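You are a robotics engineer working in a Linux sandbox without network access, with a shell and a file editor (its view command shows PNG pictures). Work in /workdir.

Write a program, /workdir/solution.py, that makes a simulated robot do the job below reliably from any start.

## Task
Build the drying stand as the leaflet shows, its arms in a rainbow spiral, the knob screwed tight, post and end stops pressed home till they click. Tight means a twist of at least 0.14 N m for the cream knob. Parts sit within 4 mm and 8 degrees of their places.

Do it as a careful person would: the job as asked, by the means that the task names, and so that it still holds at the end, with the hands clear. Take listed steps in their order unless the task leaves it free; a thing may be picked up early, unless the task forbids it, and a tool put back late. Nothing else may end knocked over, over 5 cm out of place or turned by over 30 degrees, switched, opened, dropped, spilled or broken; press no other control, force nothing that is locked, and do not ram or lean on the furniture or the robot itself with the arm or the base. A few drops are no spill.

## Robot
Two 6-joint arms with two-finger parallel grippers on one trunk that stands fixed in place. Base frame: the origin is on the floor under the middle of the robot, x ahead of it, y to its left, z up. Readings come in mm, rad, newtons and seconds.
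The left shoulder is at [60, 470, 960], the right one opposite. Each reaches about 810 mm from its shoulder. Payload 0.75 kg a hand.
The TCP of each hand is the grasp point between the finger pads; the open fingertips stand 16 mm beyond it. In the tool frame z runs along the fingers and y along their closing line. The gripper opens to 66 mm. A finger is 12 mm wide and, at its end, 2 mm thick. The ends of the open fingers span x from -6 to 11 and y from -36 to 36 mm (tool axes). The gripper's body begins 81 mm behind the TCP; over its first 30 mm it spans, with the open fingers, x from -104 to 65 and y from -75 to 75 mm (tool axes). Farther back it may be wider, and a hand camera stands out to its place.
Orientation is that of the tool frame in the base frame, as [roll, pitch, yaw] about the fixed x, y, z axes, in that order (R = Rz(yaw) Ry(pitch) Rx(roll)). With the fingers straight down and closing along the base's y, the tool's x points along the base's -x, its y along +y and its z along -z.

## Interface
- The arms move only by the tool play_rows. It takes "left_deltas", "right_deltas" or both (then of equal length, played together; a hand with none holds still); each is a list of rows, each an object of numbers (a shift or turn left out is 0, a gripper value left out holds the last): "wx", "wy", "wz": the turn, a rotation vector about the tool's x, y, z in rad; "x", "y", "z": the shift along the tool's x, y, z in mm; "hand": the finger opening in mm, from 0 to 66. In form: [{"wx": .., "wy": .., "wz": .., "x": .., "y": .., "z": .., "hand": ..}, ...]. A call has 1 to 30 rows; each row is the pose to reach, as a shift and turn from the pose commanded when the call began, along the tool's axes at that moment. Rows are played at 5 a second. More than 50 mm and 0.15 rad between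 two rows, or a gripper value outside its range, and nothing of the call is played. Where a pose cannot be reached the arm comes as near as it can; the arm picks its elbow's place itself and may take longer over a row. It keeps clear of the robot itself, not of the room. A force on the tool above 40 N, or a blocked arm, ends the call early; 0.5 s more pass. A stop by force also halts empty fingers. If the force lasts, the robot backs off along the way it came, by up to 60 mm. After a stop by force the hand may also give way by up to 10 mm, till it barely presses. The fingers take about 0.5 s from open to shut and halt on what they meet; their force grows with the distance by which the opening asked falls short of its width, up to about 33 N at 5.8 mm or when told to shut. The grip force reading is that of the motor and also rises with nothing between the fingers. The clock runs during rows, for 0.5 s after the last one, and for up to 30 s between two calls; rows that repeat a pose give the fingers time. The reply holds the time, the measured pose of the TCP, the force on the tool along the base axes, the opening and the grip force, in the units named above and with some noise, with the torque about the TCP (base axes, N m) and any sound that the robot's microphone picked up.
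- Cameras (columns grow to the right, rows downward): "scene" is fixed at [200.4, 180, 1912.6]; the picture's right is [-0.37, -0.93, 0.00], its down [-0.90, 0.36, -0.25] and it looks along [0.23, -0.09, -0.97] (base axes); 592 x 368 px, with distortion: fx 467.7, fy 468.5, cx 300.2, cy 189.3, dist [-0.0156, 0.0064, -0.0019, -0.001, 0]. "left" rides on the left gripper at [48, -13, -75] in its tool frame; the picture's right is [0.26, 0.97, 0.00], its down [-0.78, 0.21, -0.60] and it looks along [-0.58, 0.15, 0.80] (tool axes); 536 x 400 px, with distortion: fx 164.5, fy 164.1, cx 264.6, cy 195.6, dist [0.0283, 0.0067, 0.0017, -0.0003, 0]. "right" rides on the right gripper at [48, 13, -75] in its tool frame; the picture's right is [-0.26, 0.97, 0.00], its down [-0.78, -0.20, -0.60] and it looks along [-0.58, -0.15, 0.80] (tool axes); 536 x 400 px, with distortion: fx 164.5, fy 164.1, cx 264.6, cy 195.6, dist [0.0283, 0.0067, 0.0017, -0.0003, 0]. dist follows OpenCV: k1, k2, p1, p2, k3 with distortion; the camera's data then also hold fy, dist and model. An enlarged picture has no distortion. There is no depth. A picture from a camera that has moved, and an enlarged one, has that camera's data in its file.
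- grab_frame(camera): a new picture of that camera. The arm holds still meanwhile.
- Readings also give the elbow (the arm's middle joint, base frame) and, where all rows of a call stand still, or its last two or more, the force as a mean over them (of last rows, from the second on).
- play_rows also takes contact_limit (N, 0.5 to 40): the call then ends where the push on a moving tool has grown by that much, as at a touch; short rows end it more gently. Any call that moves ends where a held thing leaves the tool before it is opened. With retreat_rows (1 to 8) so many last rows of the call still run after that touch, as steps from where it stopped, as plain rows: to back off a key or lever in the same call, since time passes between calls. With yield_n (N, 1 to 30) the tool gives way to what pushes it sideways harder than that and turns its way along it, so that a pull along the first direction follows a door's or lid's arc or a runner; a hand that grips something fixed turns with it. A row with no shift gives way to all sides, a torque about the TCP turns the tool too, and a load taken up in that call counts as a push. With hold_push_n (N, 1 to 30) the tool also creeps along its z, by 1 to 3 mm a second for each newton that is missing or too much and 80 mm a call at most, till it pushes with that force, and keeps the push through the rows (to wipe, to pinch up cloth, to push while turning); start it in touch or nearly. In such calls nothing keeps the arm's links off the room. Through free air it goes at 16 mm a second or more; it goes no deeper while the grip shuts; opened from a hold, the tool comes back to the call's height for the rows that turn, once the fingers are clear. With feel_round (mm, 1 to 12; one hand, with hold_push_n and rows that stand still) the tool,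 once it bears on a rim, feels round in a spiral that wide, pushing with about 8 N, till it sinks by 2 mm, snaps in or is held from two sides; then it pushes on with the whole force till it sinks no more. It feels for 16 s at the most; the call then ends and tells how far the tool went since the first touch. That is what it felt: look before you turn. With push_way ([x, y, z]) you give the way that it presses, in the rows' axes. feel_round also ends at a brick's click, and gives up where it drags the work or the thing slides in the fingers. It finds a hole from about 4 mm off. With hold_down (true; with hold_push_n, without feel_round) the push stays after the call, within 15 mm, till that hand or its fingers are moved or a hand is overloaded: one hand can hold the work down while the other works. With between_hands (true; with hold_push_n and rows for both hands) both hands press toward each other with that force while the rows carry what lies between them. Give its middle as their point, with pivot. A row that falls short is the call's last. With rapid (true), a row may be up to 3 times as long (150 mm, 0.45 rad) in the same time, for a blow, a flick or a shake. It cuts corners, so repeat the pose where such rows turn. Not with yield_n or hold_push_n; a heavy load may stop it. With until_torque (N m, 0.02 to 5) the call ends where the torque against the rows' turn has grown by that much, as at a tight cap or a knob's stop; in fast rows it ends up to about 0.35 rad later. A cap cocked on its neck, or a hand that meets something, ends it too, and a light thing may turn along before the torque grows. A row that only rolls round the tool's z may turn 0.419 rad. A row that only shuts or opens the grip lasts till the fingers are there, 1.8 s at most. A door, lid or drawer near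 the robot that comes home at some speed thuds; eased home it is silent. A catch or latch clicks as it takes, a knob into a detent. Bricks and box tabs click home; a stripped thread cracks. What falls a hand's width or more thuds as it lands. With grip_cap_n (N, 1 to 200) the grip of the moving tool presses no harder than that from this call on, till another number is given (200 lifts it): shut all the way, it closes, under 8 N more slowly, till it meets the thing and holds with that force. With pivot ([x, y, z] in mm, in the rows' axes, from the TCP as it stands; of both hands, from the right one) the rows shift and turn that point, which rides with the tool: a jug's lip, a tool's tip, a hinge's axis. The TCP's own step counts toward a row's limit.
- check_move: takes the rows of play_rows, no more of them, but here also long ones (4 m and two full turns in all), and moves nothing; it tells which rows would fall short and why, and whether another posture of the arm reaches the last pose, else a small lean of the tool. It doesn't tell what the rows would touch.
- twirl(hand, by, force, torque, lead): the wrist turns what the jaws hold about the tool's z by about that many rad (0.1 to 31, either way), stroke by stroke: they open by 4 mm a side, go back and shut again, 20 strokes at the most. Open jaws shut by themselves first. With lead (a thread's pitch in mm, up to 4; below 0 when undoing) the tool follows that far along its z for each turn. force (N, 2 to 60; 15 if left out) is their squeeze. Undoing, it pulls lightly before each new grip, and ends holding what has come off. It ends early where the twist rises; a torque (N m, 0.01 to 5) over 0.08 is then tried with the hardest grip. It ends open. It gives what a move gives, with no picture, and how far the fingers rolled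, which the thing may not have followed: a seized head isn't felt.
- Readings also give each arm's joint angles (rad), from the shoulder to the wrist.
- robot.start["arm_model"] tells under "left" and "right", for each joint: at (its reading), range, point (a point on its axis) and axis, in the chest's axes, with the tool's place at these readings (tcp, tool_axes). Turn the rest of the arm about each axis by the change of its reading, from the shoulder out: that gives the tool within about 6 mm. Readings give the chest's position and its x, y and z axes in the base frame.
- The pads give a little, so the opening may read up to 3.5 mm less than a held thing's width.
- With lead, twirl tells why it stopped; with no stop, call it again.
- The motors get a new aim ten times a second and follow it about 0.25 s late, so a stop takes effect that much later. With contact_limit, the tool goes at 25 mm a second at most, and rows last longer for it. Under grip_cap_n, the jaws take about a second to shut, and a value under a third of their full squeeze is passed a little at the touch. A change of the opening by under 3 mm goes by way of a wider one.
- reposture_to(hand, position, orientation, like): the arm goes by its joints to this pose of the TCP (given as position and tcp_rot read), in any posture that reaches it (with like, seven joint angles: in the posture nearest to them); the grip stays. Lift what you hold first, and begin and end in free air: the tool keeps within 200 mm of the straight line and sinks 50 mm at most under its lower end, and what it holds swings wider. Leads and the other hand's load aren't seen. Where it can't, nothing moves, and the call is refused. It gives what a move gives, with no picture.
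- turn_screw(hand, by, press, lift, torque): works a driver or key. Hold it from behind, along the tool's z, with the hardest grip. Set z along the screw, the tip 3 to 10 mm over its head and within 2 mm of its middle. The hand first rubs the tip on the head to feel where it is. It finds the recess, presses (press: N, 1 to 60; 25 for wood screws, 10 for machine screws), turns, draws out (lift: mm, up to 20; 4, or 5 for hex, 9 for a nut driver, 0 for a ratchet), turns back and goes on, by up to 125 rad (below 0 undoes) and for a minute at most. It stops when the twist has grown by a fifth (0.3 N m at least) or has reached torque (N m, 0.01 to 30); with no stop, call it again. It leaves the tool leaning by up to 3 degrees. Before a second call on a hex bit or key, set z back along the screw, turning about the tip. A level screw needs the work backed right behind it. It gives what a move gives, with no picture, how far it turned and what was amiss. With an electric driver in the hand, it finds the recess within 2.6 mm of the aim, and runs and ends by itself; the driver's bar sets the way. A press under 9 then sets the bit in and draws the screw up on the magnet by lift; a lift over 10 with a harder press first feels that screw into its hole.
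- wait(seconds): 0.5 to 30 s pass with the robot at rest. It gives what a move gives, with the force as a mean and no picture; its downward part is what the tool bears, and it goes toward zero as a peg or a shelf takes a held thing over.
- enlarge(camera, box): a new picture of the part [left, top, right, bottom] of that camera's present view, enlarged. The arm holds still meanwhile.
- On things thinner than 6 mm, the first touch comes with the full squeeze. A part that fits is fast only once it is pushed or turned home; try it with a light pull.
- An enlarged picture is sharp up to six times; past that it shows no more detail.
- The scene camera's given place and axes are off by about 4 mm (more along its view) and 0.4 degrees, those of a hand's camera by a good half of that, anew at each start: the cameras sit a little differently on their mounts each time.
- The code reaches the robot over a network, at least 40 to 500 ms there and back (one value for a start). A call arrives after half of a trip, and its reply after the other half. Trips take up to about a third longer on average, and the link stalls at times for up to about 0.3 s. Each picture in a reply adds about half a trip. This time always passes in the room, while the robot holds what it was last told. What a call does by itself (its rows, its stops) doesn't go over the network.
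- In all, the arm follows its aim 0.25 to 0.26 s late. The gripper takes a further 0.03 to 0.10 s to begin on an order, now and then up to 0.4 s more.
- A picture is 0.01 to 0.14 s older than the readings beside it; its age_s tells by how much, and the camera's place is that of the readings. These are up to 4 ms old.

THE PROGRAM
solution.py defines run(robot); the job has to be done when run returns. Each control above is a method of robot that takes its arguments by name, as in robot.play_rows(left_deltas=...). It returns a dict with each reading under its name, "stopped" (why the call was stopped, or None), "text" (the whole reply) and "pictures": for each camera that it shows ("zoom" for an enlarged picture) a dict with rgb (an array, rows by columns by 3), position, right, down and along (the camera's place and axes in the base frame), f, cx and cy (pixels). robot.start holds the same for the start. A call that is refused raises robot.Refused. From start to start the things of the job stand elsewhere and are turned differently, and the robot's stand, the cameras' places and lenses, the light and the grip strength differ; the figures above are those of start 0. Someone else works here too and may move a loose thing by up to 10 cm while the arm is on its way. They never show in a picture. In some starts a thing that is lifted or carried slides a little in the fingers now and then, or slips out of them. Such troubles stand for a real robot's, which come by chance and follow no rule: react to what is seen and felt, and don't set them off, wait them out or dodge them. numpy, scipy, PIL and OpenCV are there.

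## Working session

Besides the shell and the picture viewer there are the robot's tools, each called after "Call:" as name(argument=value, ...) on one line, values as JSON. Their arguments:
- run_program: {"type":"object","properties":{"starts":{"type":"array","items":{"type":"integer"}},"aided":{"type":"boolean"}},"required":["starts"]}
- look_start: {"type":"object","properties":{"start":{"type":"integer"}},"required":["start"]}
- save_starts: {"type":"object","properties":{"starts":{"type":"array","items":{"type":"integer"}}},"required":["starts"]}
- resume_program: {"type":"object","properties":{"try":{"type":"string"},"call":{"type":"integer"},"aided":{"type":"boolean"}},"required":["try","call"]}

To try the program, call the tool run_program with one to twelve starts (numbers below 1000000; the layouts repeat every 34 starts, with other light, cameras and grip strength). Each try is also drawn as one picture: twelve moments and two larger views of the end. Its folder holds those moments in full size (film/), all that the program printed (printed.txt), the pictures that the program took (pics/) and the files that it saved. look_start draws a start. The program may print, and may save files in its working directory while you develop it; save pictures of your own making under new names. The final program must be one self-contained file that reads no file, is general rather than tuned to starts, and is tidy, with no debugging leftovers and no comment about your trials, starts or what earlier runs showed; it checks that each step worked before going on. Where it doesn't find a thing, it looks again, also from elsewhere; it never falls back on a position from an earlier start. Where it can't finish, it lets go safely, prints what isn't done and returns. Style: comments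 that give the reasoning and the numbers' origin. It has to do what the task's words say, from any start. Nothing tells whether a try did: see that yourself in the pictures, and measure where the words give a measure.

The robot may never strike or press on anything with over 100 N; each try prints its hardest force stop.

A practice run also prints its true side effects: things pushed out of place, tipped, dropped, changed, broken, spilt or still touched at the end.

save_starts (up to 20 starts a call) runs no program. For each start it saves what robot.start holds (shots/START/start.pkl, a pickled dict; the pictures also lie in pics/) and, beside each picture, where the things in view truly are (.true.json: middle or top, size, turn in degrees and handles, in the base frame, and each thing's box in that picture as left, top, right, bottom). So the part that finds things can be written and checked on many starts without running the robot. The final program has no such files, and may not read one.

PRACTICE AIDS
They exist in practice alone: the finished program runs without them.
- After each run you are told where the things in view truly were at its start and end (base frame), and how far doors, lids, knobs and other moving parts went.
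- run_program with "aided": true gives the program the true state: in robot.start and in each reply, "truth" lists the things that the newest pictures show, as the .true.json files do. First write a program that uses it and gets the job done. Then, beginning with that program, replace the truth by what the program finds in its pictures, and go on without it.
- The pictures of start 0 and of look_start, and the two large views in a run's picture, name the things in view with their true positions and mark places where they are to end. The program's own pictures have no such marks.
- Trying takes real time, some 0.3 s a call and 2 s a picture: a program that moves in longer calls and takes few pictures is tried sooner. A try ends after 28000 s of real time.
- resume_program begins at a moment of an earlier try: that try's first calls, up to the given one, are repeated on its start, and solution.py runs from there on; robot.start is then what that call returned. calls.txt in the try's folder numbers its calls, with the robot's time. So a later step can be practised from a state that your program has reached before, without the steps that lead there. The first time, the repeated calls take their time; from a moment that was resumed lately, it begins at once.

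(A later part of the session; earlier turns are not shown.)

Call:
run_program(starts=[0,1,2,3,4,5,6,10])

```text
start 0: the program ran to its end; ended at 1623 s after 1135 calls; force stops 0; side effects: none; picture: runs/058_start0/film.png
truly, at the start (base frame, mm): cream stand foot middle [545.0, 40.0, 756.0], turned -90.0 degrees; white drip dish middle [549.0, 419.0, 745.0], turned 91.0 degrees; white sleeve middle [566.0, 222.0, 766.0], turned -96.0 degrees; red stand arm middle [445.0, -230.0, 747.0], turned -90.0 degrees; orange stand arm middle [371.0, 400.0, 747.0], turned 90.0 degrees; yellow stand arm middle [510.0, -230.0, 747.0], turned -90.0 degrees; green stand arm middle [458.0, 178.0, 747.0], turned -179.0 degrees; blue stand arm middle [374.0, -164.0, 747.0], turned -86.0 degrees; purple stand arm middle [445.0, 310.0, 747.0], turned 90.0 degrees; steel collar middle [581.0, -85.0, 740.0], turned -52.0 degrees; steel post middle [380.0, 33.0, 755.0], turned 176.0 degrees; white end stop middle [585.0, -160.0, 746.0], turned -90.0 degrees; white end stop middle [585.0, -210.0, 746.0], turned -90.0 degrees; white end stop middle [585.0, -260.0, 746.0], turned -90.0 degrees; white end stop middle [645.0, -160.0, 746.0], turned -90.0 degrees; white end stop middle [645.0, -210.0, 746.0], turned -90.0 degrees
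truly, at the end (base frame, mm): cream stand foot middle [467.0, -509.0, 750.0], turned -58.0 degrees; white drip dish middle [467.0, -509.0, 779.0], turned 15.0 degrees; white sleeve middle [467.0, -509.0, 803.0], turned -164.0 degrees; red stand arm middle [491.0, -459.0, 844.0], turned 64.0 degrees; orange stand arm middle [435.0, -464.0, 862.0], turned 125.0 degrees; yellow stand arm middle [412.0, -515.0, 879.0], turned -174.0 degrees; green stand arm middle [446.0, -559.0, 897.0], turned -113.0 degrees; blue stand arm middle [500.0, -553.0, 914.0], turned -53.0 degrees; purple stand arm middle [522.0, -503.0, 933.0], turned 6.0 degrees; steel collar middle [467.0, -509.0, 946.0], turned -115.0 degrees; white end stop middle [353.0, -521.0, 891.0], turned -115.0 degrees; white end stop middle [537.0, -601.0, 923.0], turned -118.0 degrees; white end stop middle [422.0, -615.0, 907.0], turned -127.0 degrees; white end stop middle [401.0, -415.0, 874.0], turned -68.0 degrees; white end stop middle [582.0, -497.0, 943.0], turned -131.0 degrees; white end stop middle [518.0, -405.0, 856.0], turned 128.0 degrees
DONE
real 2786 cpu 101 MB 354

start 1: the program ran to its end; ended at 1853 s after 1053 calls; force stops 0; side effects: none; picture: runs/058_start1/film.png
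truly, at the start (base frame, mm): cream stand foot middle [578.0, 44.0, 756.0], turned 28.0 degrees; white drip dish middle [654.0, 415.0, 745.0], turned 119.0 degrees; white sleeve middle [442.0, 125.0, 766.0], turned -139.0 degrees; red stand arm middle [445.0, -230.0, 747.0], turned -90.0 degrees; orange stand arm middle [373.0, 282.0, 747.0], turned 108.0 degrees; yellow stand arm middle [510.0, -230.0, 747.0], turned -90.0 degrees; green stand arm middle [510.0, 310.0, 747.0], turned 90.0 degrees; blue stand arm middle [380.0, -230.0, 747.0], turned -90.0 degrees; purple stand arm middle [445.0, 310.0, 747.0], turned 90.0 degrees; steel collar middle [536.0, -417.0, 734.0], turned 162.0 degrees; steel post middle [380.0, 33.0, 755.0], turned 177.0 degrees; white end stop middle [585.0, -160.0, 746.0], turned -90.0 degrees; white end stop middle [585.0, -210.0, 746.0], turned -90.0 degrees; white end stop middle [585.0, -260.0, 746.0], turned -90.0 degrees; white end stop middle [645.0, -160.0, 746.0], turned -90.0 degrees; white end stop middle [645.0, -210.0, 746.0], turned -90.0 degrees
truly, at the end (base frame, mm): cream stand foot middle [426.0, -587.0, 750.0], turned 56.0 degrees; white drip dish middle [425.0, -588.0, 779.0], turned -86.0 degrees; red stand arm middle [455.0, -541.0, 844.0], turned 57.0 degrees; orange stand arm middle [400.0, -539.0, 862.0], turned 118.0 degrees; green stand arm middle [396.0, -633.0, 897.0], turned -123.0 degrees; blue stand arm middle [450.0, -637.0, 915.0], turned -64.0 degrees; purple stand arm middle [481.0, -592.0, 933.0], turned -5.0 degrees; steel collar middle [426.0, -586.0, 945.0], turned 68.0 degrees; white end stop middle [371.0, -486.0, 874.0], turned -116.0 degrees; white end stop middle [488.0, -490.0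, 856.0], turned -121.0 degrees; white end stop middle [476.0, -691.0, 926.0], turned -150.0 degrees; white end stop middle [645.0, -210.0, 746.0], turned -90.0 degrees; cream knob middle [426.0, -587.0, 961.0], turned -177.0 degrees; dusky pink towel middle [832.0, -371.0, 756.0], its own corners [[888.0, -499.0, 733.0], [858.0, -370.0, 733.0], [874.0, -278.0, 733.0], [708.0, -395.0, 734.0]], 24% lying open; black work mat middle [510.0, 40.0, 733.0], turned -90.0 degrees; drying stand leaflet middle [872.0, 5.0, 863.0], turned -87.0 degrees
EXC KeyboardInterrupt('dev time limit')

start 2: the program ran to its end; ended at 1932 s after 1046 calls; force stops 0; side effects: stand stop2 is still touched; picture: runs/058_start2/film.png
truly, at the start (base frame, mm): cream stand foot middle [423.0, 65.0, 756.0], turned 1.0 degrees; white drip dish middle [515.0, 425.0, 745.0], turned -90.0 degrees; white sleeve middle [346.0, 179.0, 766.0], turned 167.0 degrees; red stand arm middle [345.0, -180.0, 747.0], turned -90.0 degrees; orange stand arm middle [251.0, 343.0, 747.0], turned -88.0 degrees; yellow stand arm middle [410.0, -180.0, 747.0], turned -90.0 degrees; green stand arm middle [435.0, 284.0, 747.0], turned -81.0 degrees; blue stand arm middle [280.0, -180.0, 747.0], turned -90.0 degrees; purple stand arm middle [364.0, 429.0, 747.0], turned 20.0 degrees; steel collar middle [353.0, -310.0, 740.0], turned -152.0 degrees; steel post middle [280.0, 83.0, 755.0], turned 176.0 degrees; white end stop middle [485.0, -110.0, 746.0], turned -90.0 degrees; white end stop middle [485.0, -160.0, 746.0], turned -90.0 degrees; white end stop middle [485.0, -210.0, 746.0], turned -90.0 degrees; white end stop middle [545.0, -110.0, 746.0], turned -90.0 degrees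; white end stop middle [545.0, -160.0, 746.0], turned -90.0 degrees
truly, at the end (base frame, mm): cream stand foot middle [448.0, -505.0, 750.0], turned 28.0 degrees; white drip dish middle [449.0, -506.0, 779.0], turned -66.0 degrees; white sleeve middle [447.0, -506.0, 803.0], turned 91.0 degrees; red stand arm middle [449.0, -450.0, 844.0], turned 89.0 degrees; orange stand arm middle [400.0, -478.0, 862.0], turned 150.0 degrees; yellow stand arm middle [401.0, -534.0, 879.0], turned -149.0 degrees; green stand arm middle [449.0, -560.0, 897.0], turned -90.0 degrees; blue stand arm middle [496.0, -533.0, 915.0], turned -30.0 degrees; purple stand arm middle [497.0, -479.0, 933.0], turned 28.0 degrees; steel collar middle [448.0, -505.0, 945.0], turned -171.0 degrees; white end stop middle [449.0, -620.0, 909.0], turned -162.0 degrees; white end stop middle [349.0, -564.0, 891.0], turned -134.0 degrees; white end stop middle [547.0, -493.0, 970.0], turned -106.0 degrees; white end stop middle [449.0, -391.0, 856.0], turned -128.0 degrees; white end stop middle [348.0, -449.0, 874.0], turned -103.0 degrees; white end stop middle [547.0, -564.0, 926.0], turned -23.0 degrees
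EXC KeyboardInterrupt('dev time limit')

start 3: the program ran to its end; ended at 1738 s after 1183 calls; force stops 0; side effects: stand stop3 is still touched; picture: runs/058_start3/film.png
truly, at the start (base frame, mm): cream stand foot middle [522.0, 18.0, 756.0], turned 149.0 degrees; white drip dish middle [605.0, 404.0, 745.0], turned -2.0 degrees; white sleeve middle [645.0, 20.0, 766.0], turned -3.0 degrees; red stand arm middle [445.0, -280.0, 747.0], turned -90.0 degrees; orange stand arm middle [377.0, 281.0, 747.0], turned 73.0 degrees; yellow stand arm middle [510.0, -280.0, 747.0], turned -90.0 degrees; green stand arm middle [510.0, 260.0, 747.0], turned 90.0 degrees; blue stand arm middle [338.0, -288.0, 747.0], turned -85.0 degrees; purple stand arm middle [445.0, 260.0, 747.0], turned 90.0 degrees; steel collar middle [442.0, -380.0, 740.0], turned 85.0 degrees; steel post middle [380.0, -17.0, 755.0], turned 177.0 degrees; white end stop middle [607.0, -200.0, 746.0], turned -118.0 degrees; white end stop middle [585.0, -260.0, 746.0], turned -90.0 degrees; white end stop middle [585.0, -310.0, 746.0], turned -90.0 degrees; white end stop middle [645.0, -210.0, 746.0], turned -90.0 degrees; white end stop middle [645.0, -260.0, 746.0], turned -90.0 degrees
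truly, at the end (base frame, mm): cream stand foot middle [445.0, -613.0, 750.0], turned -172.0 degrees; white drip dish middle [445.0, -613.0, 779.0], turned 111.0 degrees; white sleeve middle [444.0, -613.0, 803.0], turned 169.0 degrees; red stand arm middle [426.0, -665.0, 844.0], turned -110.0 degrees; orange stand arm middle [481.0, -654.0, 862.0], turned -49.0 degrees; yellow stand arm middle [499.0, -602.0, 879.0], turned 12.0 degrees; green stand arm middle [461.0, -560.0, 896.0], turned 74.0 degrees; blue stand arm middle [407.0, -573.0, 914.0], turned 133.0 degrees; purple stand arm middle [391.0, -624.0, 933.0], turned -168.0 degrees; steel post middle [445.0, -613.0, 853.0], turned -107.0 degrees; white end stop middle [477.0, -502.0, 907.0], turned -145.0 degrees; white end stop middle [634.0, -213.0, 785.0], turned -90.0 degrees; white end stop middle [558.0, -589.0, 891.0], turned -110.0 degrees; black work mat middle [510.0, -10.0, 733.0], turned -90.0 degrees; drying stand leaflet middle [856.0, -55.0, 863.0], turned -91.0 degrees; dusky pink towel middle [832.0, -421.0, 756.0], its own corners [[888.0, -549.0, 733.0], [858.0, -420.0, 733.0], [874.0, -328.0, 733.0], [708.0, -445.0, 734.0]], 24% lying open
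EXC KeyboardInterrupt('dev time limit')

start 4: the program ran to its end; ended at 1504 s after 1016 calls; force stops 0; side effects: stand knob is still touched; picture: runs/058_start4/film.png
truly, at the start (base frame, mm): cream stand foot middle [463.0, 156.0, 756.0], turned -169.0 degrees; white drip dish middle [531.0, 332.0, 745.0], turned -105.0 degrees; white sleeve middle [529.0, 511.0, 766.0], turned 16.0 degrees; red stand arm middle [338.0, -237.0, 747.0], turned -95.0 degrees; orange stand arm middle [268.0, 388.0, 747.0], turned 72.0 degrees; yellow stand arm middle [410.0, -180.0, 747.0], turned -90.0 degrees; green stand arm middle [410.0, 360.0, 747.0], turned 90.0 degrees; blue stand arm middle [280.0, -180.0, 747.0], turned -90.0 degrees; purple stand arm middle [345.0, 360.0, 747.0], turned 90.0 degrees; steel collar middle [468.0, -55.0, 740.0], turned 41.0 degrees; steel post middle [280.0, 83.0, 755.0], turned 177.0 degrees; white end stop middle [485.0, -110.0, 746.0], turned -90.0 degrees; white end stop middle [485.0, -160.0, 746.0], turned -90.0 degrees; white end stop middle [485.0, -210.0, 746.0], turned -90.0 degrees; white end stop middle [545.0, -110.0, 746.0], turned -90.0 degrees; white end stop middle [545.0, -160.0, 746.0], turned -90.0 degrees
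truly, at the end (base frame, mm): cream stand foot middle [468.0, -512.0, 750.0], turned -165.0 degrees; white drip dish middle [468.0, -512.0, 779.0], turned -110.0 degrees; white sleeve middle [467.0, -513.0, 803.0], turned 47.0 degrees; red stand arm middle [457.0, -566.0, 844.0], turned -101.0 degrees; orange stand arm middle [508.0, -548.0, 862.0], turned -41.0 degrees; yellow stand arm middle [518.0, -494.0, 880.0], turned 19.0 degrees; green stand arm middle [476.0, -458.0, 897.0], turned 79.0 degrees; blue stand arm middle [423.0, -476.0, 914.0], turned 140.0 degrees; purple stand arm middle [413.0, -530.0, 932.0], turned -161.0 degrees; steel collar middle [464.0, -512.0, 946.0], turned 21.0 degrees; white end stop middle [485.0, -110.0, 746.0], turned -90.0 degrees; white end stop middle [485.0, -160.0, 746.0], turned -90.0 degrees; white end stop middle [485.0, -210.0, 746.0], turned -90.0 degrees; white end stop middle [545.0, -110.0, 746.0], turned -90.0 degrees; white end stop middle [545.0, -160.0, 746.0], turned -90.0 degrees; white end stop middle [564.0, -245.0, 746.0], turned -65.0 degrees
EXC KeyboardInterrupt('dev time limit')

start 5: the program ran to its end; ended at 681 s after 343 calls; force stops 0; side effects: stand orange is still touched; picture: runs/058_start5/film.png
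truly, at the start (base frame, mm): cream stand foot middle [475.0, 58.0, 756.0], turned 138.0 degrees; white drip dish middle [583.0, 420.0, 745.0], turned -113.0 degrees; white sleeve middle [309.0, 196.0, 766.0], turned 26.0 degrees; red stand arm middle [395.0, -230.0, 747.0], turned -90.0 degrees; orange stand arm middle [330.0, 310.0, 747.0], turned 90.0 degrees; yellow stand arm middle [460.0, -230.0, 747.0], turned -90.0 degrees; green stand arm middle [468.0, 350.0, 747.0], turned 89.0 degrees; blue stand arm middle [330.0, -230.0, 747.0], turned -90.0 degrees; purple stand arm middle [381.0, 256.0, 747.0], turned 88.0 degrees; steel collar middle [591.0, -280.0, 740.0], turned 88.0 degrees; steel post middle [330.0, 33.0, 755.0], turned 177.0 degrees; white end stop middle [536.0, -134.0, 746.0], turned 60.0 degrees; white end stop middle [535.0, -210.0, 746.0], turned -90.0 degrees; white end stop middle [535.0, -260.0, 746.0], turned -90.0 degrees; white end stop middle [595.0, -160.0, 746.0], turned -90.0 degrees; white end stop middle [595.0, -210.0, 746.0], turned -90.0 degrees
truly, at the end (base frame, mm): cream stand foot middle [416.0, -582.0, 750.0], turned 180.0 degrees; white drip dish middle [416.0, -583.0, 779.0], turned 3.0 degrees; white sleeve middle [417.0, -582.0, 803.0], turned 158.0 degrees; red stand arm middle [388.0, -630.0, 842.0], turned -120.0 degrees; orange stand arm middle [322.0, 559.0, 1040.0], turned -160.0 degrees; yellow stand arm middle [581.0, -606.0, 741.0], turned 120.0 degrees; green stand arm middle [468.0, 350.0, 747.0], turned 89.0 degrees; blue stand arm middle [330.0, -230.0, 747.0], turned -90.0 degrees; purple stand arm middle [381.0, 256.0, 747.0], turned 88.0 degrees; steel collar middle [591.0, -280.0, 740.0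], turned 88.0 degrees; steel post middle [416.0, -582.0, 853.0], turned -120.0 degrees; white end stop middle [536.0, -134.0, 746.0], turned 60.0 degrees; white end stop middle [535.0, -210.0, 746.0], turned -90.0 degrees; white end stop middle [535.0, -260.0, 746.0], turned -90.0 degrees; white end stop middle [595.0, -160.0, 746.0], turned -90.0 degrees; white end stop middle [595.0, -210.0, 746.0], turned -90.0 degrees
NOT DONE no place is in reach for the orange
real 623 cpu 80 MB 371

start 6: the program ran to its end; ended at 989 s after 618 calls; force stops 0; side effects: none; picture: runs/058_start6/film.png
truly, at the start (base frame, mm): cream stand foot middle [526.0, 80.0, 756.0], turned 105.0 degrees; white drip dish middle [582.0, 406.0, 745.0], turned -84.0 degrees; white sleeve middle [346.0, 274.0, 766.0], turned -20.0 degrees; red stand arm middle [345.0, -180.0, 747.0], turned -90.0 degrees; orange stand arm middle [280.0, 360.0, 747.0], turned 90.0 degrees; yellow stand arm middle [410.0, -180.0, 747.0], turned -90.0 degrees; green stand arm middle [450.0, 221.0, 747.0], turned 6.0 degrees; blue stand arm middle [253.0, -196.0, 747.0], turned -69.0 degrees; purple stand arm middle [343.0, 392.0, 747.0], turned 81.0 degrees; steel collar middle [317.0, -50.0, 740.0], turned 110.0 degrees; steel post middle [280.0, 83.0, 755.0], turned 177.0 degrees; white end stop middle [485.0, -110.0, 746.0], turned -90.0 degrees; white end stop middle [485.0, -160.0, 746.0], turned -90.0 degrees; white end stop middle [485.0, -210.0, 746.0], turned -90.0 degrees; white end stop middle [545.0, -110.0, 746.0], turned -90.0 degrees; white end stop middle [545.0, -160.0, 746.0], turned -90.0 degrees
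truly, at the end (base frame, mm): cream stand foot middle [464.0, -514.0, 750.0], turned 93.0 degrees; white drip dish middle [464.0, -514.0, 779.0], turned 125.0 degrees; white sleeve middle [466.0, -513.0, 803.0], turned -134.0 degrees; red stand arm middle [470.0, -567.0, 844.0], turned -86.0 degrees; orange stand arm middle [516.0, -536.0, 860.0], turned -26.0 degrees; yellow stand arm middle [512.0, -479.0, 877.0], turned 35.0 degrees; green stand arm middle [464.0, -456.0, 896.0], turned 94.0 degrees; blue stand arm middle [350.0, -256.0, 747.0], turned -147.0 degrees; purple stand arm middle [343.0, 392.0, 747.0], turned 81.0 degrees; steel collar middle [258.0, -64.0, 740.0], turned 143.0 degrees; steel post middle [466.0, -512.0, 854.0], turned -86.0 degrees; white end stop middle [485.0, -110.0, 746.0], turned -90.0 degrees; white end stop middle [485.0, -160.0, 746.0], turned -90.0 degrees; white end stop middle [485.0, -210.0, 746.0], turned -90.0 degrees; white end stop middle [545.0, -110.0, 746.0], turned -90.0 degrees; white end stop middle [545.0, -160.0, 746.0], turned -90.0 degrees
NOT DONE the blue doesn't go in
real 987 cpu 76 MB 384

start 10: the program ran to its end; ended at 1607 s after 951 calls; force stops 0; side effects: stand knob is still touched; picture: runs/058_start10/film.png
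truly, at the start (base frame, mm): cream stand foot middle [476.0, 69.0, 756.0], turned -59.0 degrees; white drip dish middle [480.0, 464.0, 745.0], turned -106.0 degrees; white sleeve middle [583.0, 427.0, 766.0], turned -124.0 degrees; red stand arm middle [345.0, -180.0, 747.0], turned -90.0 degrees; orange stand arm middle [280.0, 360.0, 747.0], turned 90.0 degrees; yellow stand arm middle [410.0, -180.0, 747.0], turned -90.0 degrees; green stand arm middle [430.0, 277.0, 747.0], turned 126.0 degrees; blue stand arm middle [280.0, -180.0, 747.0], turned -90.0 degrees; purple stand arm middle [337.0, 369.0, 747.0], turned -87.0 degrees; steel collar middle [375.0, -349.0, 738.0], turned -141.0 degrees; steel post middle [280.0, 83.0, 755.0], turned 176.0 degrees; white end stop middle [485.0, -110.0, 746.0], turned -90.0 degrees; white end stop middle [485.0, -160.0, 746.0], turned -90.0 degrees; white end stop middle [485.0, -210.0, 746.0], turned -90.0 degrees; white end stop middle [545.0, -110.0, 746.0], turned -90.0 degrees; white end stop middle [545.0, -160.0, 746.0], turned -90.0 degrees
truly, at the end (base frame, mm): cream stand foot middle [469.0, -532.0, 750.0], turned -46.0 degrees; white drip dish middle [470.0, -532.0, 779.0], turned 132.0 degrees; white sleeve middle [470.0, -533.0, 803.0], turned 149.0 degrees; red stand arm middle [483.0, -479.0, 844.0], turned 75.0 degrees; orange stand arm middle [430.0, -494.0, 861.0], turned 135.0 degrees; yellow stand arm middle [416.0, -547.0, 879.0], turned -164.0 degrees; green stand arm middle [456.0, -586.0, 897.0], turned -104.0 degrees; blue stand arm middle [510.0, -569.0, 915.0], turned -42.0 degrees; purple stand arm middle [522.0, -516.0, 933.0], turned 17.0 degrees; steel collar middle [470.0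, -532.0, 945.0], turned -163.0 degrees; white end stop middle [485.0, -110.0, 746.0], turned -90.0 degrees; white end stop middle [485.0, -160.0, 746.0], turned -90.0 degrees; white end stop middle [485.0, -210.0, 746.0], turned -90.0 degrees; white end stop middle [545.0, -110.0, 746.0], turned -90.0 degrees; white end stop middle [545.0, -160.0, 746.0], turned -90.0 degrees; white end stop middle [587.0, -268.0, 746.0], turned -149.0 degrees
EXC KeyboardInterrupt('dev time limit')
```

```bash
cd /workdir; for s in 0 1 2 3 4 5 6 10; do echo "== $s"; grep -E "TROUBLE|REFUSED|thud|pop|on stand" runs/058_start$s/log.txt | cut -c1-110 | head -24; done; grep CHECKPOINT runs/058_start0/log.txt | awk '{print $1,$3,$(NF-2),$NF}' | tr '\n' ';'
```

```text
== 0
 605 TROUBLE the collar doesn't go in
 735 REPLY  heard: pop
 762 REPLY  heard: pop
 764   stroke True -2.27 -0.23 [-0.1 0.1 0.0] 31.30 ['pop']
 825 REPLY stopped in row 12 (right hand): the held thing left the tool heard: pop
 825   stroke True 1.33 -0.06 [1.5 1.8 0.6] 18.00 ['pop']
== 1
 252 TROUBLE the dish is not where it was
 793 TROUBLE the red arm's stop is not where it was
 932 REPLY  heard: snap, pop
 932   pinched 33.20 [-1.1 1.5 1.3] ['snap', 'pop']
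== 2
 322 TROUBLE the orange is not where it was
 543 TROUBLE the collar is not where it was
 584 TROUBLE the knob is not where it was
 599 TROUBLE the knob is not where it was
 616 TROUBLE the knob is not where it was
 825 REPLY  heard: snap, pop
 825   pinched 32.50 [-0.4 0.3 1.2] ['snap', 'pop']
 833 TROUBLE the knob is not where it was
 846 on stand knob 0.71 [-0.3 0.4 -1.3 -0.0 0.0 0.1]
 894 TROUBLE the yellow arm's stop is not where it was
 980 TROUBLE the green arm's stop is not where it was
 987 on stand green arm's stop 0.77 [1.5 -0.6 0.7 0.0 0.0 0.0]
== 3
 258 TROUBLE a pose is out of reach
 270 TROUBLE the sleeve slipped from the fingers
 501 TROUBLE the green sits too high
 535 TROUBLE the purple is not where it was
 634 TROUBLE no place is in reach for the knob
 739 REPLY  heard: pop
 783 REPLY stopped in row 4 (right hand): the torque grew by the amount asked heard: pop
 783   stroke True -1.49 -0.09 [-2.5 1.7 1.0] 32.80 ['pop']
 814 REPLY  heard: pop
 832 REPLY stopped in row 3 (right hand): the torque grew by the amount asked heard: pop
 832   stroke True -2.33 -0.07 [-0.4 -0.5 -0.1] 28.00 ['pop']
 854 REPLY  heard: pop
 915 TROUBLE the seat of the red arm's stop is not where it was
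 929 TROUBLE the seat of the red arm's stop is not where it was
 943 TROUBLE the seat of the red arm's stop is not where it was
 998 TROUBLE the orange arm's stop doesn't go in
1086 TROUBLE the green arm's stop is not where it was
== 4
 692 REPLY  heard: pop
 720 REPLY stopped in row 4 (right hand): the torque grew by the amount asked heard: pop
 720   stroke True -1.42 -0.03 [1.9 0.2 1.4] 31.10 ['pop']
 760 REPLY stopped in row 5 (right hand): the torque grew by the amount asked heard: pop
 760   stroke True -1.27 -0.03 [1.1 0.3 0.2] 31.10 ['pop']
 786 REPLY  heard: pop
 816 REPLY stopped in row 5 (right hand): the torque grew by the amount asked heard: pop
 816   stroke True -1.30 -0.10 [1.9 -0.1 0.9] 31.10 ['pop']
 854 REPLY stopped in row 3 (right hand): the torque grew by the amount asked heard: pop
 854   stroke True -2.54 -0.14 [0.6 0.2 -0.2] 31.10 ['pop']
 885 REPLY  heard: pop
 943 REPLY  heard: pop
1004 REPLY  heard: pop
== 5
 259 TROUBLE the sleeve is not where it was
 341 TROUBLE no place is in reach for the orange
 341 TROUBLE no place is in reach for the orange
 341 TROUBLE no place is in reach for the orange
 341 TROUBLE no place is in reach for the orange
 341 TROUBLE no place is in reach for the orange
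 341 TROUBLE no place is in reach for the orange
 341 TROUBLE no place is in reach for the orange
 341 TROUBLE no place is in reach for the orange
 341 TROUBLE no place is in reach for the orange
 341 TROUBLE no place is in reach for the orange
 341 TROUBLE no place is in reach for the orange
 341 TROUBLE no place is in reach for the orange
== 6
 298 TROUBLE the red is not where it was
 422 REPLY  heard: pop
 422 TROUBLE the yellow sticks on its way down
 523 TROUBLE the blue doesn't go in
 537 TROUBLE the blue doesn't go in
 555 TROUBLE the right hand was stopped: stopped in row 7 (right hand): the force on the tool changed by as mu
 576 TROUBLE the blue sticks on its way down
 582 on stand blue 0.73 [-1.3 0.7 19.4 0.0 0.1 -0.0]
 597 REPLY  heard: pop
 597 TROUBLE the blue sticks on its way down
 608 TROUBLE the blue doesn't go in
 616 TROUBLE the blue is not where it was
== 10
  69 TROUBLE the collar is not where it was
 503 TROUBLE the blue sits too high
 698 REPLY  heard: pop
 717 REPLY stopped in row 8 (right hand): the torque grew by the amount asked heard: pop
 717   stroke True 0.12 -0.08 [-0.1 -0.1 -0.2] 30.70 ['pop']
 737 REPLY  heard: pop
 760 REPLY  heard: pop
 762   stroke True -0.50 -0.13 [2.1 -1.2 0.4] 31.70 ['pop', 'snap']
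 779 REPLY  heard: pop
 800 REPLY  heard: pop
 824 REPLY stopped in row 7 (right hand): the torque grew by the amount asked heard: pop
 824   stroke True -0.52 -0.06 [1.3 -0.8 1.1] 31.00 ['pop']
 874 REPLY stopped in row 7 (right hand): the held thing left the tool heard: pop
 874   stroke True -0.31 -0.09 [-0.8 -0.6 0.6] 24.80 ['pop']
 929 REPLY stopped in row 5 (right hand): the torque grew by the amount asked heard: pop
 929   stroke True -1.23 -0.03 [0.4 -0.1 1.6] 31.40 ['pop']
 950 REPLY  heard: pop
66 surveyed 79.10 183;204 post 278.70 338;258 dish 360.90 397;308 sleeve 442.60 461;338 red 486.10 498;389 orange 568.90 562;422 yellow 622.90 607;471 green 697.50 669;503 blue 743.70 711;557 purple 822.80 779;585 collar 858.60 815;607 collar 883.40 842;635 knob 914.40 875;876 red 1256.50 1966;924 orange 1317.30 2104;967 yellow 1379.00 2246;1010 green 1441.10 2388;1050 blue 1503.90 2549;1088 purple 1560.50 2681;
```

View /workdir/runs/058_start0/film.png

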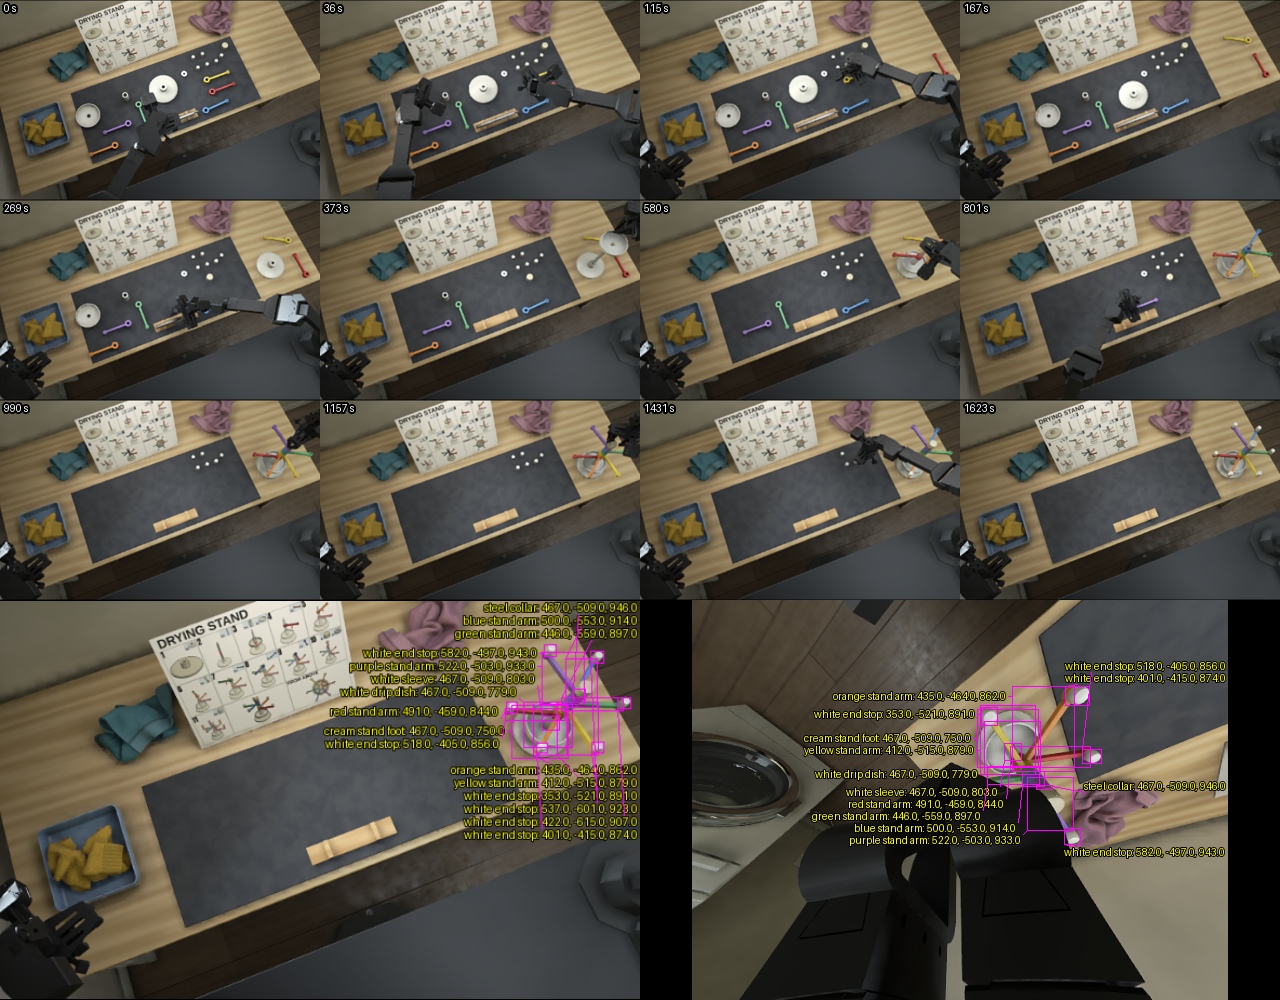

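```bash
cd /workdir; cat > kk <<'E'
#!/bin/bash
# compact knob log
awk '/STEP knob/{f=1} /STEP red arm/{f=0} f' /workdir/runs/$1/log.txt | grep -E " knob 0|stroke|tighten|reseat|heard|TROUBLE" | python3 -c "
import sys,re
o=''
for l in sys.stdin:
    w=l.replace('[','').replace(']','').split()
    if w[1]=='knob': o+='\n%s K(%s %s %s)'%(w[0],*w[3:6])
    elif w[1]=='stroke': o+=' S%s q%s M%s op%s'%(w[2][0],w[3],w[4],w[8])
    elif w[1]=='tighten': o+=' %d'%round(float(w[4]))
    elif w[1]=='reseat': o+=' r'
    elif 'heard' in l: o+=' <'+l.split('heard:')[1].strip()+'>'
    else: o+=' '+l.strip()[:50]
print(o)"
E
chmod +x kk; for s in 0 1 2 4; do echo "== $s"; ./kk 058_start$s; done
```

```text
== 0
 625 fetch knob 0.56 None 627   look_at knob 0.82 0.82 [-0.1 -0.0 -0.1] [0.3 629   look_at knob 0.77 0.82 [-0.0 0.1 0.2] [-0.1  631   look_at knob 0.69 0.71 [0.2 -0.0 -0.5] [0.3  634   hold knob 0.90 [-1.0 0.4 -0.4 0.2 -0.1 0.1]  637   hold knob 0.87 [-0.3 -0.6 0.3 0.2 0.1 0.1] 2 640   hold knob 0.86 [0.1 -0.3 -0.2 -0.1 -0.0 0.1]
655 K(-1.7 0.1 7.0) SF q2.69 M0.10 op31.00
664 K(-1.6 -0.2 6.1) SF q2.70 M0.07 op31.30
671 K(-1.6 0.0 5.0) SF q2.70 M0.08 op31.70
683 K(-1.8 -0.2 3.7) SF q2.69 M0.10 op31.30
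691 K(-1.8 -0.1 2.9) SF q2.69 M0.10 op31.00
699 K(-1.7 -0.2 1.8) SF q2.69 M0.15 op31.00
706 K(-1.5 0.0 0.7) SF q2.68 M0.11 op31.00
714 K(-1.6 0.1 -0.3) ST q-1.22 M-0.25 op31.70
723 K(-1.6 -0.4 -0.7) 9 <pop> -1
739 K(-1.1 -1.0 -1.0) r r r r <snap> r
756 K(-1.6 -0.1 -0.3) <pop> ST q-2.27 M-0.23 op31.30
767 K(-1.2 -0.7 -0.7) r r r r r r <snap> r
791 K(-1.9 0.0 0.3) -1 -1 2 4 -1 5 3 -1 -3 -4
815 K(-1.9 -0.1 -0.0) <pop> ST q1.33 M-0.06 op18.00
828 K(-1.4 -2.5 -0.3) r <snap> r
841 K(-2.1 -0.0 -0.1) 1 2 16 16
== 1
 625   look_at knob 0.83 0.83 [0.9 0.0 -1.5] [-0.1  627   look_at knob 0.77 0.79 [-0.6 -0.1 1.0] [-0.1 631   look_at knob 0.60 0.55 [-0.6 0.1 0.5] [-0.0  634   hold knob 0.81 [-0.6 -0.6 0.0 -1.6 -0.9 0.4] 636   hold knob 0.85 [0.1 -0.0 -0.0 0.3 0.0 -0.2]  641   look_at knob 0.85 0.85 [0.6 0.2 -1.9] [0.1 0 641 fetch knob 0.48 None 643   look_at knob 0.78 0.78 [-0.1 0.3 -0.5] [-0.0 645   look_at knob 0.48 0.42 [-0.8 -0.1 2.5] [-0.7 647   look_at knob 0.65 0.73 [0.9 0.1 -1.7] [0.6 0 650   hold knob 0.82 [0.3 -0.3 -0.1 0.4 0.1 0.0] 3 653   hold knob 0.82 [-0.8 -0.0 0.1 0.1 0.1 0.1] 3 656   hold knob 0.79 [0.1 -0.2 0.1 -0.0 -0.1 0.0] 
670 K(-1.8 0.6 6.9) SF q2.69 M0.05 op31.60
680 K(-1.9 0.5 5.9) SF q2.69 M0.08 op31.20
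686 K(-1.9 0.4 4.7) SF q2.69 M0.11 op30.80
692 K(-1.8 0.6 3.5) SF q2.69 M0.07 op31.20
701 K(-1.9 0.5 2.6) SF q2.69 M0.11 op31.20
708 K(-1.8 0.6 1.6) SF q2.70 M0.11 op31.20
714 K(-2.0 0.5 0.5) SF q2.69 M0.07 op31.20
720 K(-2.1 0.7 -0.6) ST q2.44 M-0.09 op31.60
727 K(-1.9 0.3 -1.4) 10 8 8 12 12 14 14 10 6
757 K(-2.0 0.9 -1.5) 0 0 12 10 0 10 12 16
== 2
 580 fetch knob 0.00 None 582   look_at knob 0.84 0.84 [0.5 -0.1 -1.3] [-0.1 584   look_at knob 0.44 0.27 [-0.8 0.1 2.9] [0.0 - 584 TROUBLE the knob is not where it was 595 found knob 0.80 [552.2 -275.8 736.4] 0.02 595 fetch knob 0.00 None 597   look_at knob 0.83 0.83 [0.1 0.4 -2.0] [-0.0  599   look_at knob 0.33 0.30 [-1.0 -0.2 3.2] [0.3  599 TROUBLE the knob is not where it was 610 found knob 0.78 [552.1 -275.8 736.4] 0.02 610 fetch knob 0.00 None 612   look_at knob 0.82 0.82 [0.3 0.5 -2.4] [0.0 0 614   look_at knob 0.70 0.76 [-0.2 -0.1 1.1] [0.3  616   look_at knob 0.54 0.35 [-0.4 -0.1 1.1] [-0.2 616 TROUBLE the knob is not where it was 627 found knob 0.77 [552.1 -275.7 736.4] 0.05 627 fetch knob 0.00 None 629   look_at knob 0.83 0.83 [0.1 0.4 -2.0] [0.1 0 631   look_at knob 0.58 0.50 [-0.6 -0.2 2.4] [-0.3 636   look_at knob 0.65 0.73 [0.8 0.1 -1.8] [0.4 0 639   hold knob 0.78 [-0.1 -0.6 0.0 0.0 0.0 0.0] 3 642   hold knob 0.69 [-0.5 0.3 0.2 0.1 0.1 0.0] 30 645   hold knob 0.76 [0.1 -0.2 -0.1 0.0 -0.1 -0.0]
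659 K(-1.7 0.2 6.4) SF q2.69 M0.10 op31.10
668 K(-1.6 -0.2 5.3) SF q2.69 M0.09 op30.80
677 K(-1.8 0.3 4.4) SF q2.69 M0.10 op31.10
686 K(-1.8 0.2 3.2) SF q2.69 M0.07 op30.80
692 K(-1.8 0.5 2.0) SF q2.69 M0.09 op31.10
699 K(-1.7 0.2 1.0) SF q2.69 M0.12 op31.50
706 K(-1.7 0.2 -0.0) SF q2.69 M0.09 op31.50
713 K(-1.9 0.2 -1.0) ST q1.84 M-0.15 op31.10
720 K(-2.1 0.1 -2.0) 6 8 4 4 6 6 12 12 20
== 4
 581 fetch knob 0.02 None 583   look_at knob 0.86 0.86 [0.2 0.0 -1.8] [0.0 - 585   look_at knob 0.76 0.79 [-0.2 -0.1 0.6] [0.0  587   look_at knob 0.75 0.80 [0.1 -0.0 -0.1] [0.1  590   hold knob 0.82 [-1.0 -1.0 -0.6 0.2 0.1 -0.1] 593   hold knob 0.84 [0.2 0.2 0.6 -0.1 -0.0 -0.1]  596   hold knob 0.83 [-0.3 -0.1 -0.3 0.1 0.0 0.1] 
616 K(-0.8 0.3 6.7) SF q2.69 M0.12 op31.10
626 K(-1.0 0.3 5.2) SF q2.70 M0.09 op31.10
634 K(-1.1 0.4 4.3) SF q2.69 M0.11 op31.10
643 K(-1.2 0.2 3.3) SF q2.70 M0.06 op31.50
652 K(-1.1 0.3 2.4) SF q2.69 M0.12 op31.50
659 K(-1.4 0.3 1.2) SF q2.70 M0.11 op31.10
667 K(-1.4 0.3 0.1) SF q2.69 M0.09 op31.10
677 K(-1.5 0.2 -0.9) ST q0.15 M-0.26 op31.80
684 K(-1.5 0.1 -1.4) <pop> 0
696 K(-1.3 -0.3 -1.7) r r r <snap> r
712 K(-1.3 0.3 -1.3) <pop> ST q-1.42 M-0.03 op31.10
723 K(-1.6 -0.3 -1.6) r r <snap> r
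736 K(-1.7 0.0 -1.2) 0 1 1 -3 -1 0 -2 0 2 1
756 K(-1.6 0.2 -1.4) <pop> ST q-1.27 M-0.03 op31.10
763 K(-1.6 -0.1 -1.6) r <snap> r
777 K(-1.5 0.1 -1.5) <pop> -3
790 K(-1.6 -0.6 -1.6) r r r r <snap> r
807 K(-1.6 0.2 -1.3) <pop> ST q-1.30 M-0.10 op31.10
819 K(-3.1 -0.1 -1.5) r r <snap> r
830 K(-1.6 0.1 -1.1) 2 2 1 2 6 2 3 -5 1 1
850 K(-1.4 0.1 -1.2) <pop> ST q-2.54 M-0.14 op31.10
857 K(-2.7 0.5 -1.4) r r r <snap> r
874 K(-1.3 0.3 -1.2) 8 <pop> -1
889 K(-3.0 0.5 -1.4) r <snap> r
898 K(-1.5 0.4 -1.1) 0 7 4 4 1 -2 0 -2 -1 1
919 K(-1.5 0.2 -1.2) ST q-1.58 M-0.08 op30.80
930 K(-1.5 0.6 -1.5) -2 11 21 <pop> -1
947 K(-2.0 0.2 -1.9) r r r r r <snap> r
964 K(-1.2 0.3 -1.1) 3 2 5 0 2 1 0 2 0 0
983 K(-1.8 0.5 -1.5) ST q-1.66 M-0.22 op32.50
993 K(-1.6 0.2 -1.4) 16 <pop> -4
1008 K(-1.8 -0.3 -1.6)
```

```bash
cd /workdir; sed -n '678,690p' runs/058_start4/calls.txt | cut -c1-200; awk '$1>=677 && $1<=700' runs/058_start4/log.txt | cut -c1-150; echo; awk '$1>=930 && $1<=946' runs/058_start4/log.txt | cut -c1-150; echo; awk '$1>=723 && $1<=738' runs/058_start0/log.txt | cut -c1-150; for s in 3 10; do echo "== $s"; ./kk 058_start$s | tail -n +2; done
```

```text
678 1070.8 s play_rows
679 1074.1 s play_rows
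680 1075.2 s play_rows
681 1078.4 s play_rows
682 1079.7 s play_rows
683 1082.1 s play_rows
684 1082.3 s enlarge
685 1083.5 s play_rows
686 1084.5 s play_rows
687 1085.6 s play_rows
688 1086.7 s play_rows
689 1089.9 s play_rows
690 1091.8 s play_rows
 677   knob 0.81 [-1.5 0.2 -0.9]
 677    settle [0.8 -0.5 0.8]
 678    settle [-0.1 -0.3 0.8]
 681 REPLY stopped in row 9 (right hand): the torque grew by the amount asked
 681   stroke True 0.15 -0.26 [-0.1 -0.2 2.5] 31.80 []
 684   knob 0.73 [-1.5 0.1 -1.4]
 684    settle [-0.0 -0.4 1.8]
 685    settle [0.8 1.9 0.4]
 686    settle [-0.2 2.0 -0.2]
 687    settle [0.0 1.7 -0.4]
 688    settle [0.0 0.3 -0.4]
 692 REPLY  heard: pop
 692    tighten -2.66 [0.0 0.0] [-0.5 0.1 8.6]
 696   knob 0.74 [-1.3 -0.3 -1.7]
 696    settle [-0.6 -0.8 1.9]
 697    settle [-0.4 1.4 -0.2]
 698    settle [-0.0 1.4 -0.6]
 699    settle [-0.0 1.8 -0.5]
 700    settle [0.4 0.8 -0.8]

 930   knob 0.74 [-1.5 0.6 -1.5]
 930    settle [-2.2 -2.9 3.1]
 931    settle [-2.3 -0.8 0.0]
 932    settle [-0.9 0.2 -1.1]
 933    settle [0.9 -0.7 -0.1]
 934    settle [-0.4 0.1 -1.1]
 938    tighten -2.66 [0.0 -2.0] [-3.7 0.7 10.3]
 940    tighten -2.61 [12.0 11.0] [-1.6 0.1 11.3]
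 942    tighten -2.57 [24.0 21.0] [-1.8 0.5 8.7]
 943 REPLY  heard: pop
 943    tighten -2.51 [21.0 -1.0] [1.4 -0.4 10.4]

 723   knob 0.83 [-1.6 -0.4 -0.7]
 723    settle [-2.9 -0.8 0.5]
 724    settle [-1.7 -0.9 0.3]
 725    settle [0.9 -1.1 -0.0]
 726    settle [0.4 -1.0 -0.0]
 727    settle [-0.5 -0.3 -1.4]
 728    settle [-1.2 0.6 -1.3]
 729    settle [-0.4 -0.6 -0.0]
 734    tighten -2.67 [0.0 9.0] [-3.7 -1.0 10.9]
 735 REPLY  heard: pop
 735    tighten -2.61 [9.0 -1.0] [0.4 -1.3 11.7]
== 3
655 K(-0.8 1.5 6.9) SF q2.69 M0.10 op32.50
663 K(-0.5 1.4 6.0) SF q2.69 M0.07 op32.80
669 K(-0.5 1.4 4.9) SF q2.69 M0.10 op32.80
679 K(-0.5 1.4 3.8) SF q2.68 M0.14 op32.80
687 K(-0.5 1.6 2.6) SF q2.69 M0.11 op32.80
694 K(-0.1 1.4 1.4) SF q2.69 M0.09 op32.80
702 K(-0.2 1.9 0.3) SF q2.69 M0.10 op33.00
712 K(-0.1 1.8 -0.6) ST q-1.98 M-0.16 op31.40
722 K(0.0 2.1 -0.8) 13 9 1 6 -6 1 7 19 <pop> 3
743 K(-0.3 1.5 -1.4) r r <snap> r
755 K(-0.0 2.1 -0.7) 3 1 1 3 4 4 1 2 -3 6
778 K(-0.0 2.3 -0.9) <pop> ST q-1.49 M-0.09 op32.80
786 K(-0.3 1.9 -1.6) r r r r <snap> r
803 K(-0.4 2.4 -0.8) <pop> -3
818 K(-0.6 1.7 -1.3) r <snap> r
827 K(-0.2 2.4 -0.8) <pop> ST q-2.33 M-0.07 op28.00
835 K(-1.4 2.5 -1.4) r <snap> r
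845 K(-0.6 2.4 -0.6) 18 <pop> -2
858 K(-1.0 1.7 -1.3) r <snap> r
872 K(-0.5 2.5 -0.9) 5 2 7 8 10 5 12 19
== 10
613 K(-1.1 -0.1 6.8) SF q2.69 M0.09 op31.00
621 K(-1.3 -0.2 5.6) SF q2.70 M0.06 op31.00
630 K(-1.6 -0.0 4.2) SF q2.69 M0.07 op31.00
641 K(-1.4 0.1 3.6) SF q2.69 M0.09 op31.00
654 K(-1.6 0.1 2.1) SF q2.69 M0.10 op31.40
662 K(-1.6 -0.3 1.3) SF q2.69 M0.05 op31.70
672 K(-1.5 -0.2 0.2) SF q2.70 M0.09 op31.00
682 K(-1.8 -0.2 -0.9) ST q-0.93 M-0.19 op31.40
693 K(-1.5 -0.4 -1.4) 8 <pop> -1
702 K(-0.8 -0.7 -1.4) r <snap> r
711 K(-1.9 -0.2 -1.1) <pop> ST q0.12 M-0.08 op30.70
720 K(-1.1 -1.0 -1.5) r <snap> r
729 K(-1.8 -0.4 -1.3) <pop> 2
741 K(-0.5 -1.1 -1.6) r r r r <snap> r
756 K(-1.8 -0.2 -0.9) <pop> <snap> ST q-0.50 M-0.13 op31.70
765 K(-1.8 -0.2 -1.5) -2 9 4 11 4 <pop> 0
783 K(-0.8 -0.8 -1.8) r r <snap> r
795 K(-1.7 -0.3 -1.3) <pop> -3
806 K(-0.3 -1.3 -1.7) r r <snap> r
817 K(-1.5 -0.3 -1.4) <pop> ST q-0.52 M-0.06 op31.00
827 K(-0.3 -1.6 -1.6) r r r <snap> r
845 K(-1.6 -0.4 -1.2) -1 -3 2 0 -2 -3 2 1 1 2
864 K(-1.5 -0.2 -1.4) <pop> ST q-0.31 M-0.09 op24.80
877 K(-0.2 -1.1 -1.8) r r r r r r <snap> r
896 K(-1.3 -0.6 -0.8) -1 -1 -1 -6 -1 -3 -2 -5 0 -5
920 K(-1.6 -0.2 -1.2) <pop> ST q-1.23 M-0.03 op31.40
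932 K(-0.1 -1.0 -1.6) r <snap> r
944 K(-1.5 -0.3 -1.3) <pop> 2
```

```bash
cd /workdir; for r in runs/0{3,4,5}*_start0; do echo "$(basename $r) $(wc -l < $r/log.txt) pops $(grep -c 'heard.*pop' $r/log.txt) snaps $(grep -c 'heard.*snap' $r/log.txt)"; done | tr '\n' ';'; echo; awk '$1>=815 && $1<=880' runs/058_start2/log.txt | grep -v -E "settle|  move|look_at" | cut -c1-120;  awk '$1>=928 && $1<=1010' runs/058_start1/log.txt | grep -v -E "settle|  move|look_at" | cut -c1-120 | head -40
```

```text
030_start0 147 pops 0 snaps 0;031_start0 97 pops 0 snaps 0;032_start0 33 pops 1 snaps 0;033_start0 19 pops 1 snaps 0;034_start0 95 pops 1 snaps 0;035_start0 26 pops 1 snaps 0;036_start0 92 pops 2 snaps 3;037_start0 135 pops 1 snaps 0;038_start0 55 pops 1 snaps 1;039_start0 28 pops 1 snaps 0;040_start0 25 pops 0 snaps 1;041_start0 14 pops 0 snaps 0;042_start0 29 pops 1 snaps 1;043_start0 30 pops 0 snaps 0;044_start0 104 pops 1 snaps 1;045_start0 50 pops 2 snaps 2;046_start0 35 pops 0 snaps 0;047_start0 22 pops 1 snaps 0;048_start0 7 pops 0 snaps 0;049_start0 28 pops 0 snaps 0;050_start0 45 pops 0 snaps 1;051_start0 103 pops 1 snaps 1;052_start0 59 pops 0 snaps 0;053_start0 343 pops 30 snaps 29;054_start0 148 pops 0 snaps 0;055_start0 147 pops 1 snaps 1;056_start0 343 pops 2 snaps 7;058_start0 1189 pops 3 snaps 10;
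 818   seated [-0.2 -0.6 0.1 -0.1 -0.0 -0.8]
 818 pinch orange arm's stop 1.04 300 3 [42.6 18.7 136.6 -69.4 75.1 65.2]
 825 REPLY  heard: snap, pop
 825   pinched 32.50 [-0.4 0.3 1.2] ['snap', 'pop']
 833 TROUBLE the knob is not where it was
 840 found foot 0.68 [458.2 -497.8 730.1] 0.02
 840 stand 0.59 [0.3 -0.5 0.0] 0.80
 846 on stand knob 0.71 [-0.3 0.4 -1.3 -0.0 0.0 0.1]
 855   knob 0.77 [-0.0 -0.0 -2.2]
 859 REPLY  heard: snap
 859    reseat [-0.1 -0.2 16.0] ['snap']
 862   knob 0.75 [-0.8 1.2 -2.0]
 868    tighten -2.66 [11.5 3.5] [-1.5 -0.5 12.9]
 870    tighten -2.61 [18.5 8.5] [1.4 -1.2 13.5]
 872    tighten -2.56 [22.5 10.5] [1.4 -1.0 13.6]
 874    tighten -2.51 [24.5 16.5] [1.7 -1.0 13.0]
 877 STEP yellow arm's stop
 932 REPLY  heard: snap, pop
 932   pinched 33.20 [-1.1 1.5 1.3] ['snap', 'pop']
 944   knob 0.85 [-0.3 -0.5 -0.3]
 950 REPLY  heard: snap
 950    reseat [2.7 -0.8 13.6] ['snap']
 953   knob 0.77 [-0.5 1.0 -1.6]
 959    tighten -2.66 [12.5 6.5] [-0.3 -0.2 9.7]
 960    tighten -2.61 [6.5 4.5] [1.1 -2.0 9.6]
 962    tighten -2.56 [16.5 7.5] [0.5 -0.2 8.6]
 964    tighten -2.51 [9.5 12.5] [2.4 -0.8 10.3]
 966    tighten -2.46 [18.5 14.5] [-0.1 0.3 6.9]
 968    tighten -2.41 [26.5 15.5] [3.5 -1.5 8.6]
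 971 STEP green arm's stop
 977 found foot 0.77 [427.2 -585.2 728.0] 0.02
 977 stand 0.51 [-0.1 0.1 -0.0] 0.99
 977 fetch green arm's stop 0.21 None
 984   closed 18.00
 986   hold green arm's stop 0.84 [-2.1 -0.4 0.0 -0.0 0.0 -0.0] 18.00
 987 CHECKPOINT green arm's stop held clock 1728.50 real 2801
 987   lookout [0.0 0.0 19.0]
 987   lookout [20.0 34.6 12.0]
 989   hold green arm's stop 0.87 [-0.4 -0.2 0.6 0.2 0.2 -0.1] 18.00
 990   base 0.58 0.58 [0.6 0.3 0.6] [0.3 0.5 2.2]
 992   hold green arm's stop 0.86 [-0.3 0.4 -0.1 -0.1 -0.1 0.0] 18.00
 993   base 0.51 0.55 [0.8 -0.1 0.4] [0.3 0.5 2.2]
 994    enter [0.2 -2.4 2.2] [0.7 1.6 -0.4] [-0.1 -1.2 2.4]
 995    enter [0.5 -0.0 1.3] [-0.1 1.4 -0.4] [2.4 -2.4 -0.4]
 996    enter [-0.2 1.1 -3.1] [0.3 -0.2 0.1] [-0.6 -0.3 1.7]
 997    enter [0.1 0.3 -6.0] [0.0 -0.0 0.0] [-3.3 3.3 -0.7]
 998   gap 0.51 1.21
1002   seated [-0.7 -1.0 -1.4 0.5 0.5 2.4]
1002 pinch green arm's stop 0.80 30 9 [-65.6 18.8 123.1 71.4 73.4 -49.2]
1009 REPLY  heard: snap
1009   pinched 33.20 [-0.8 0.9 1.2] ['snap']
```

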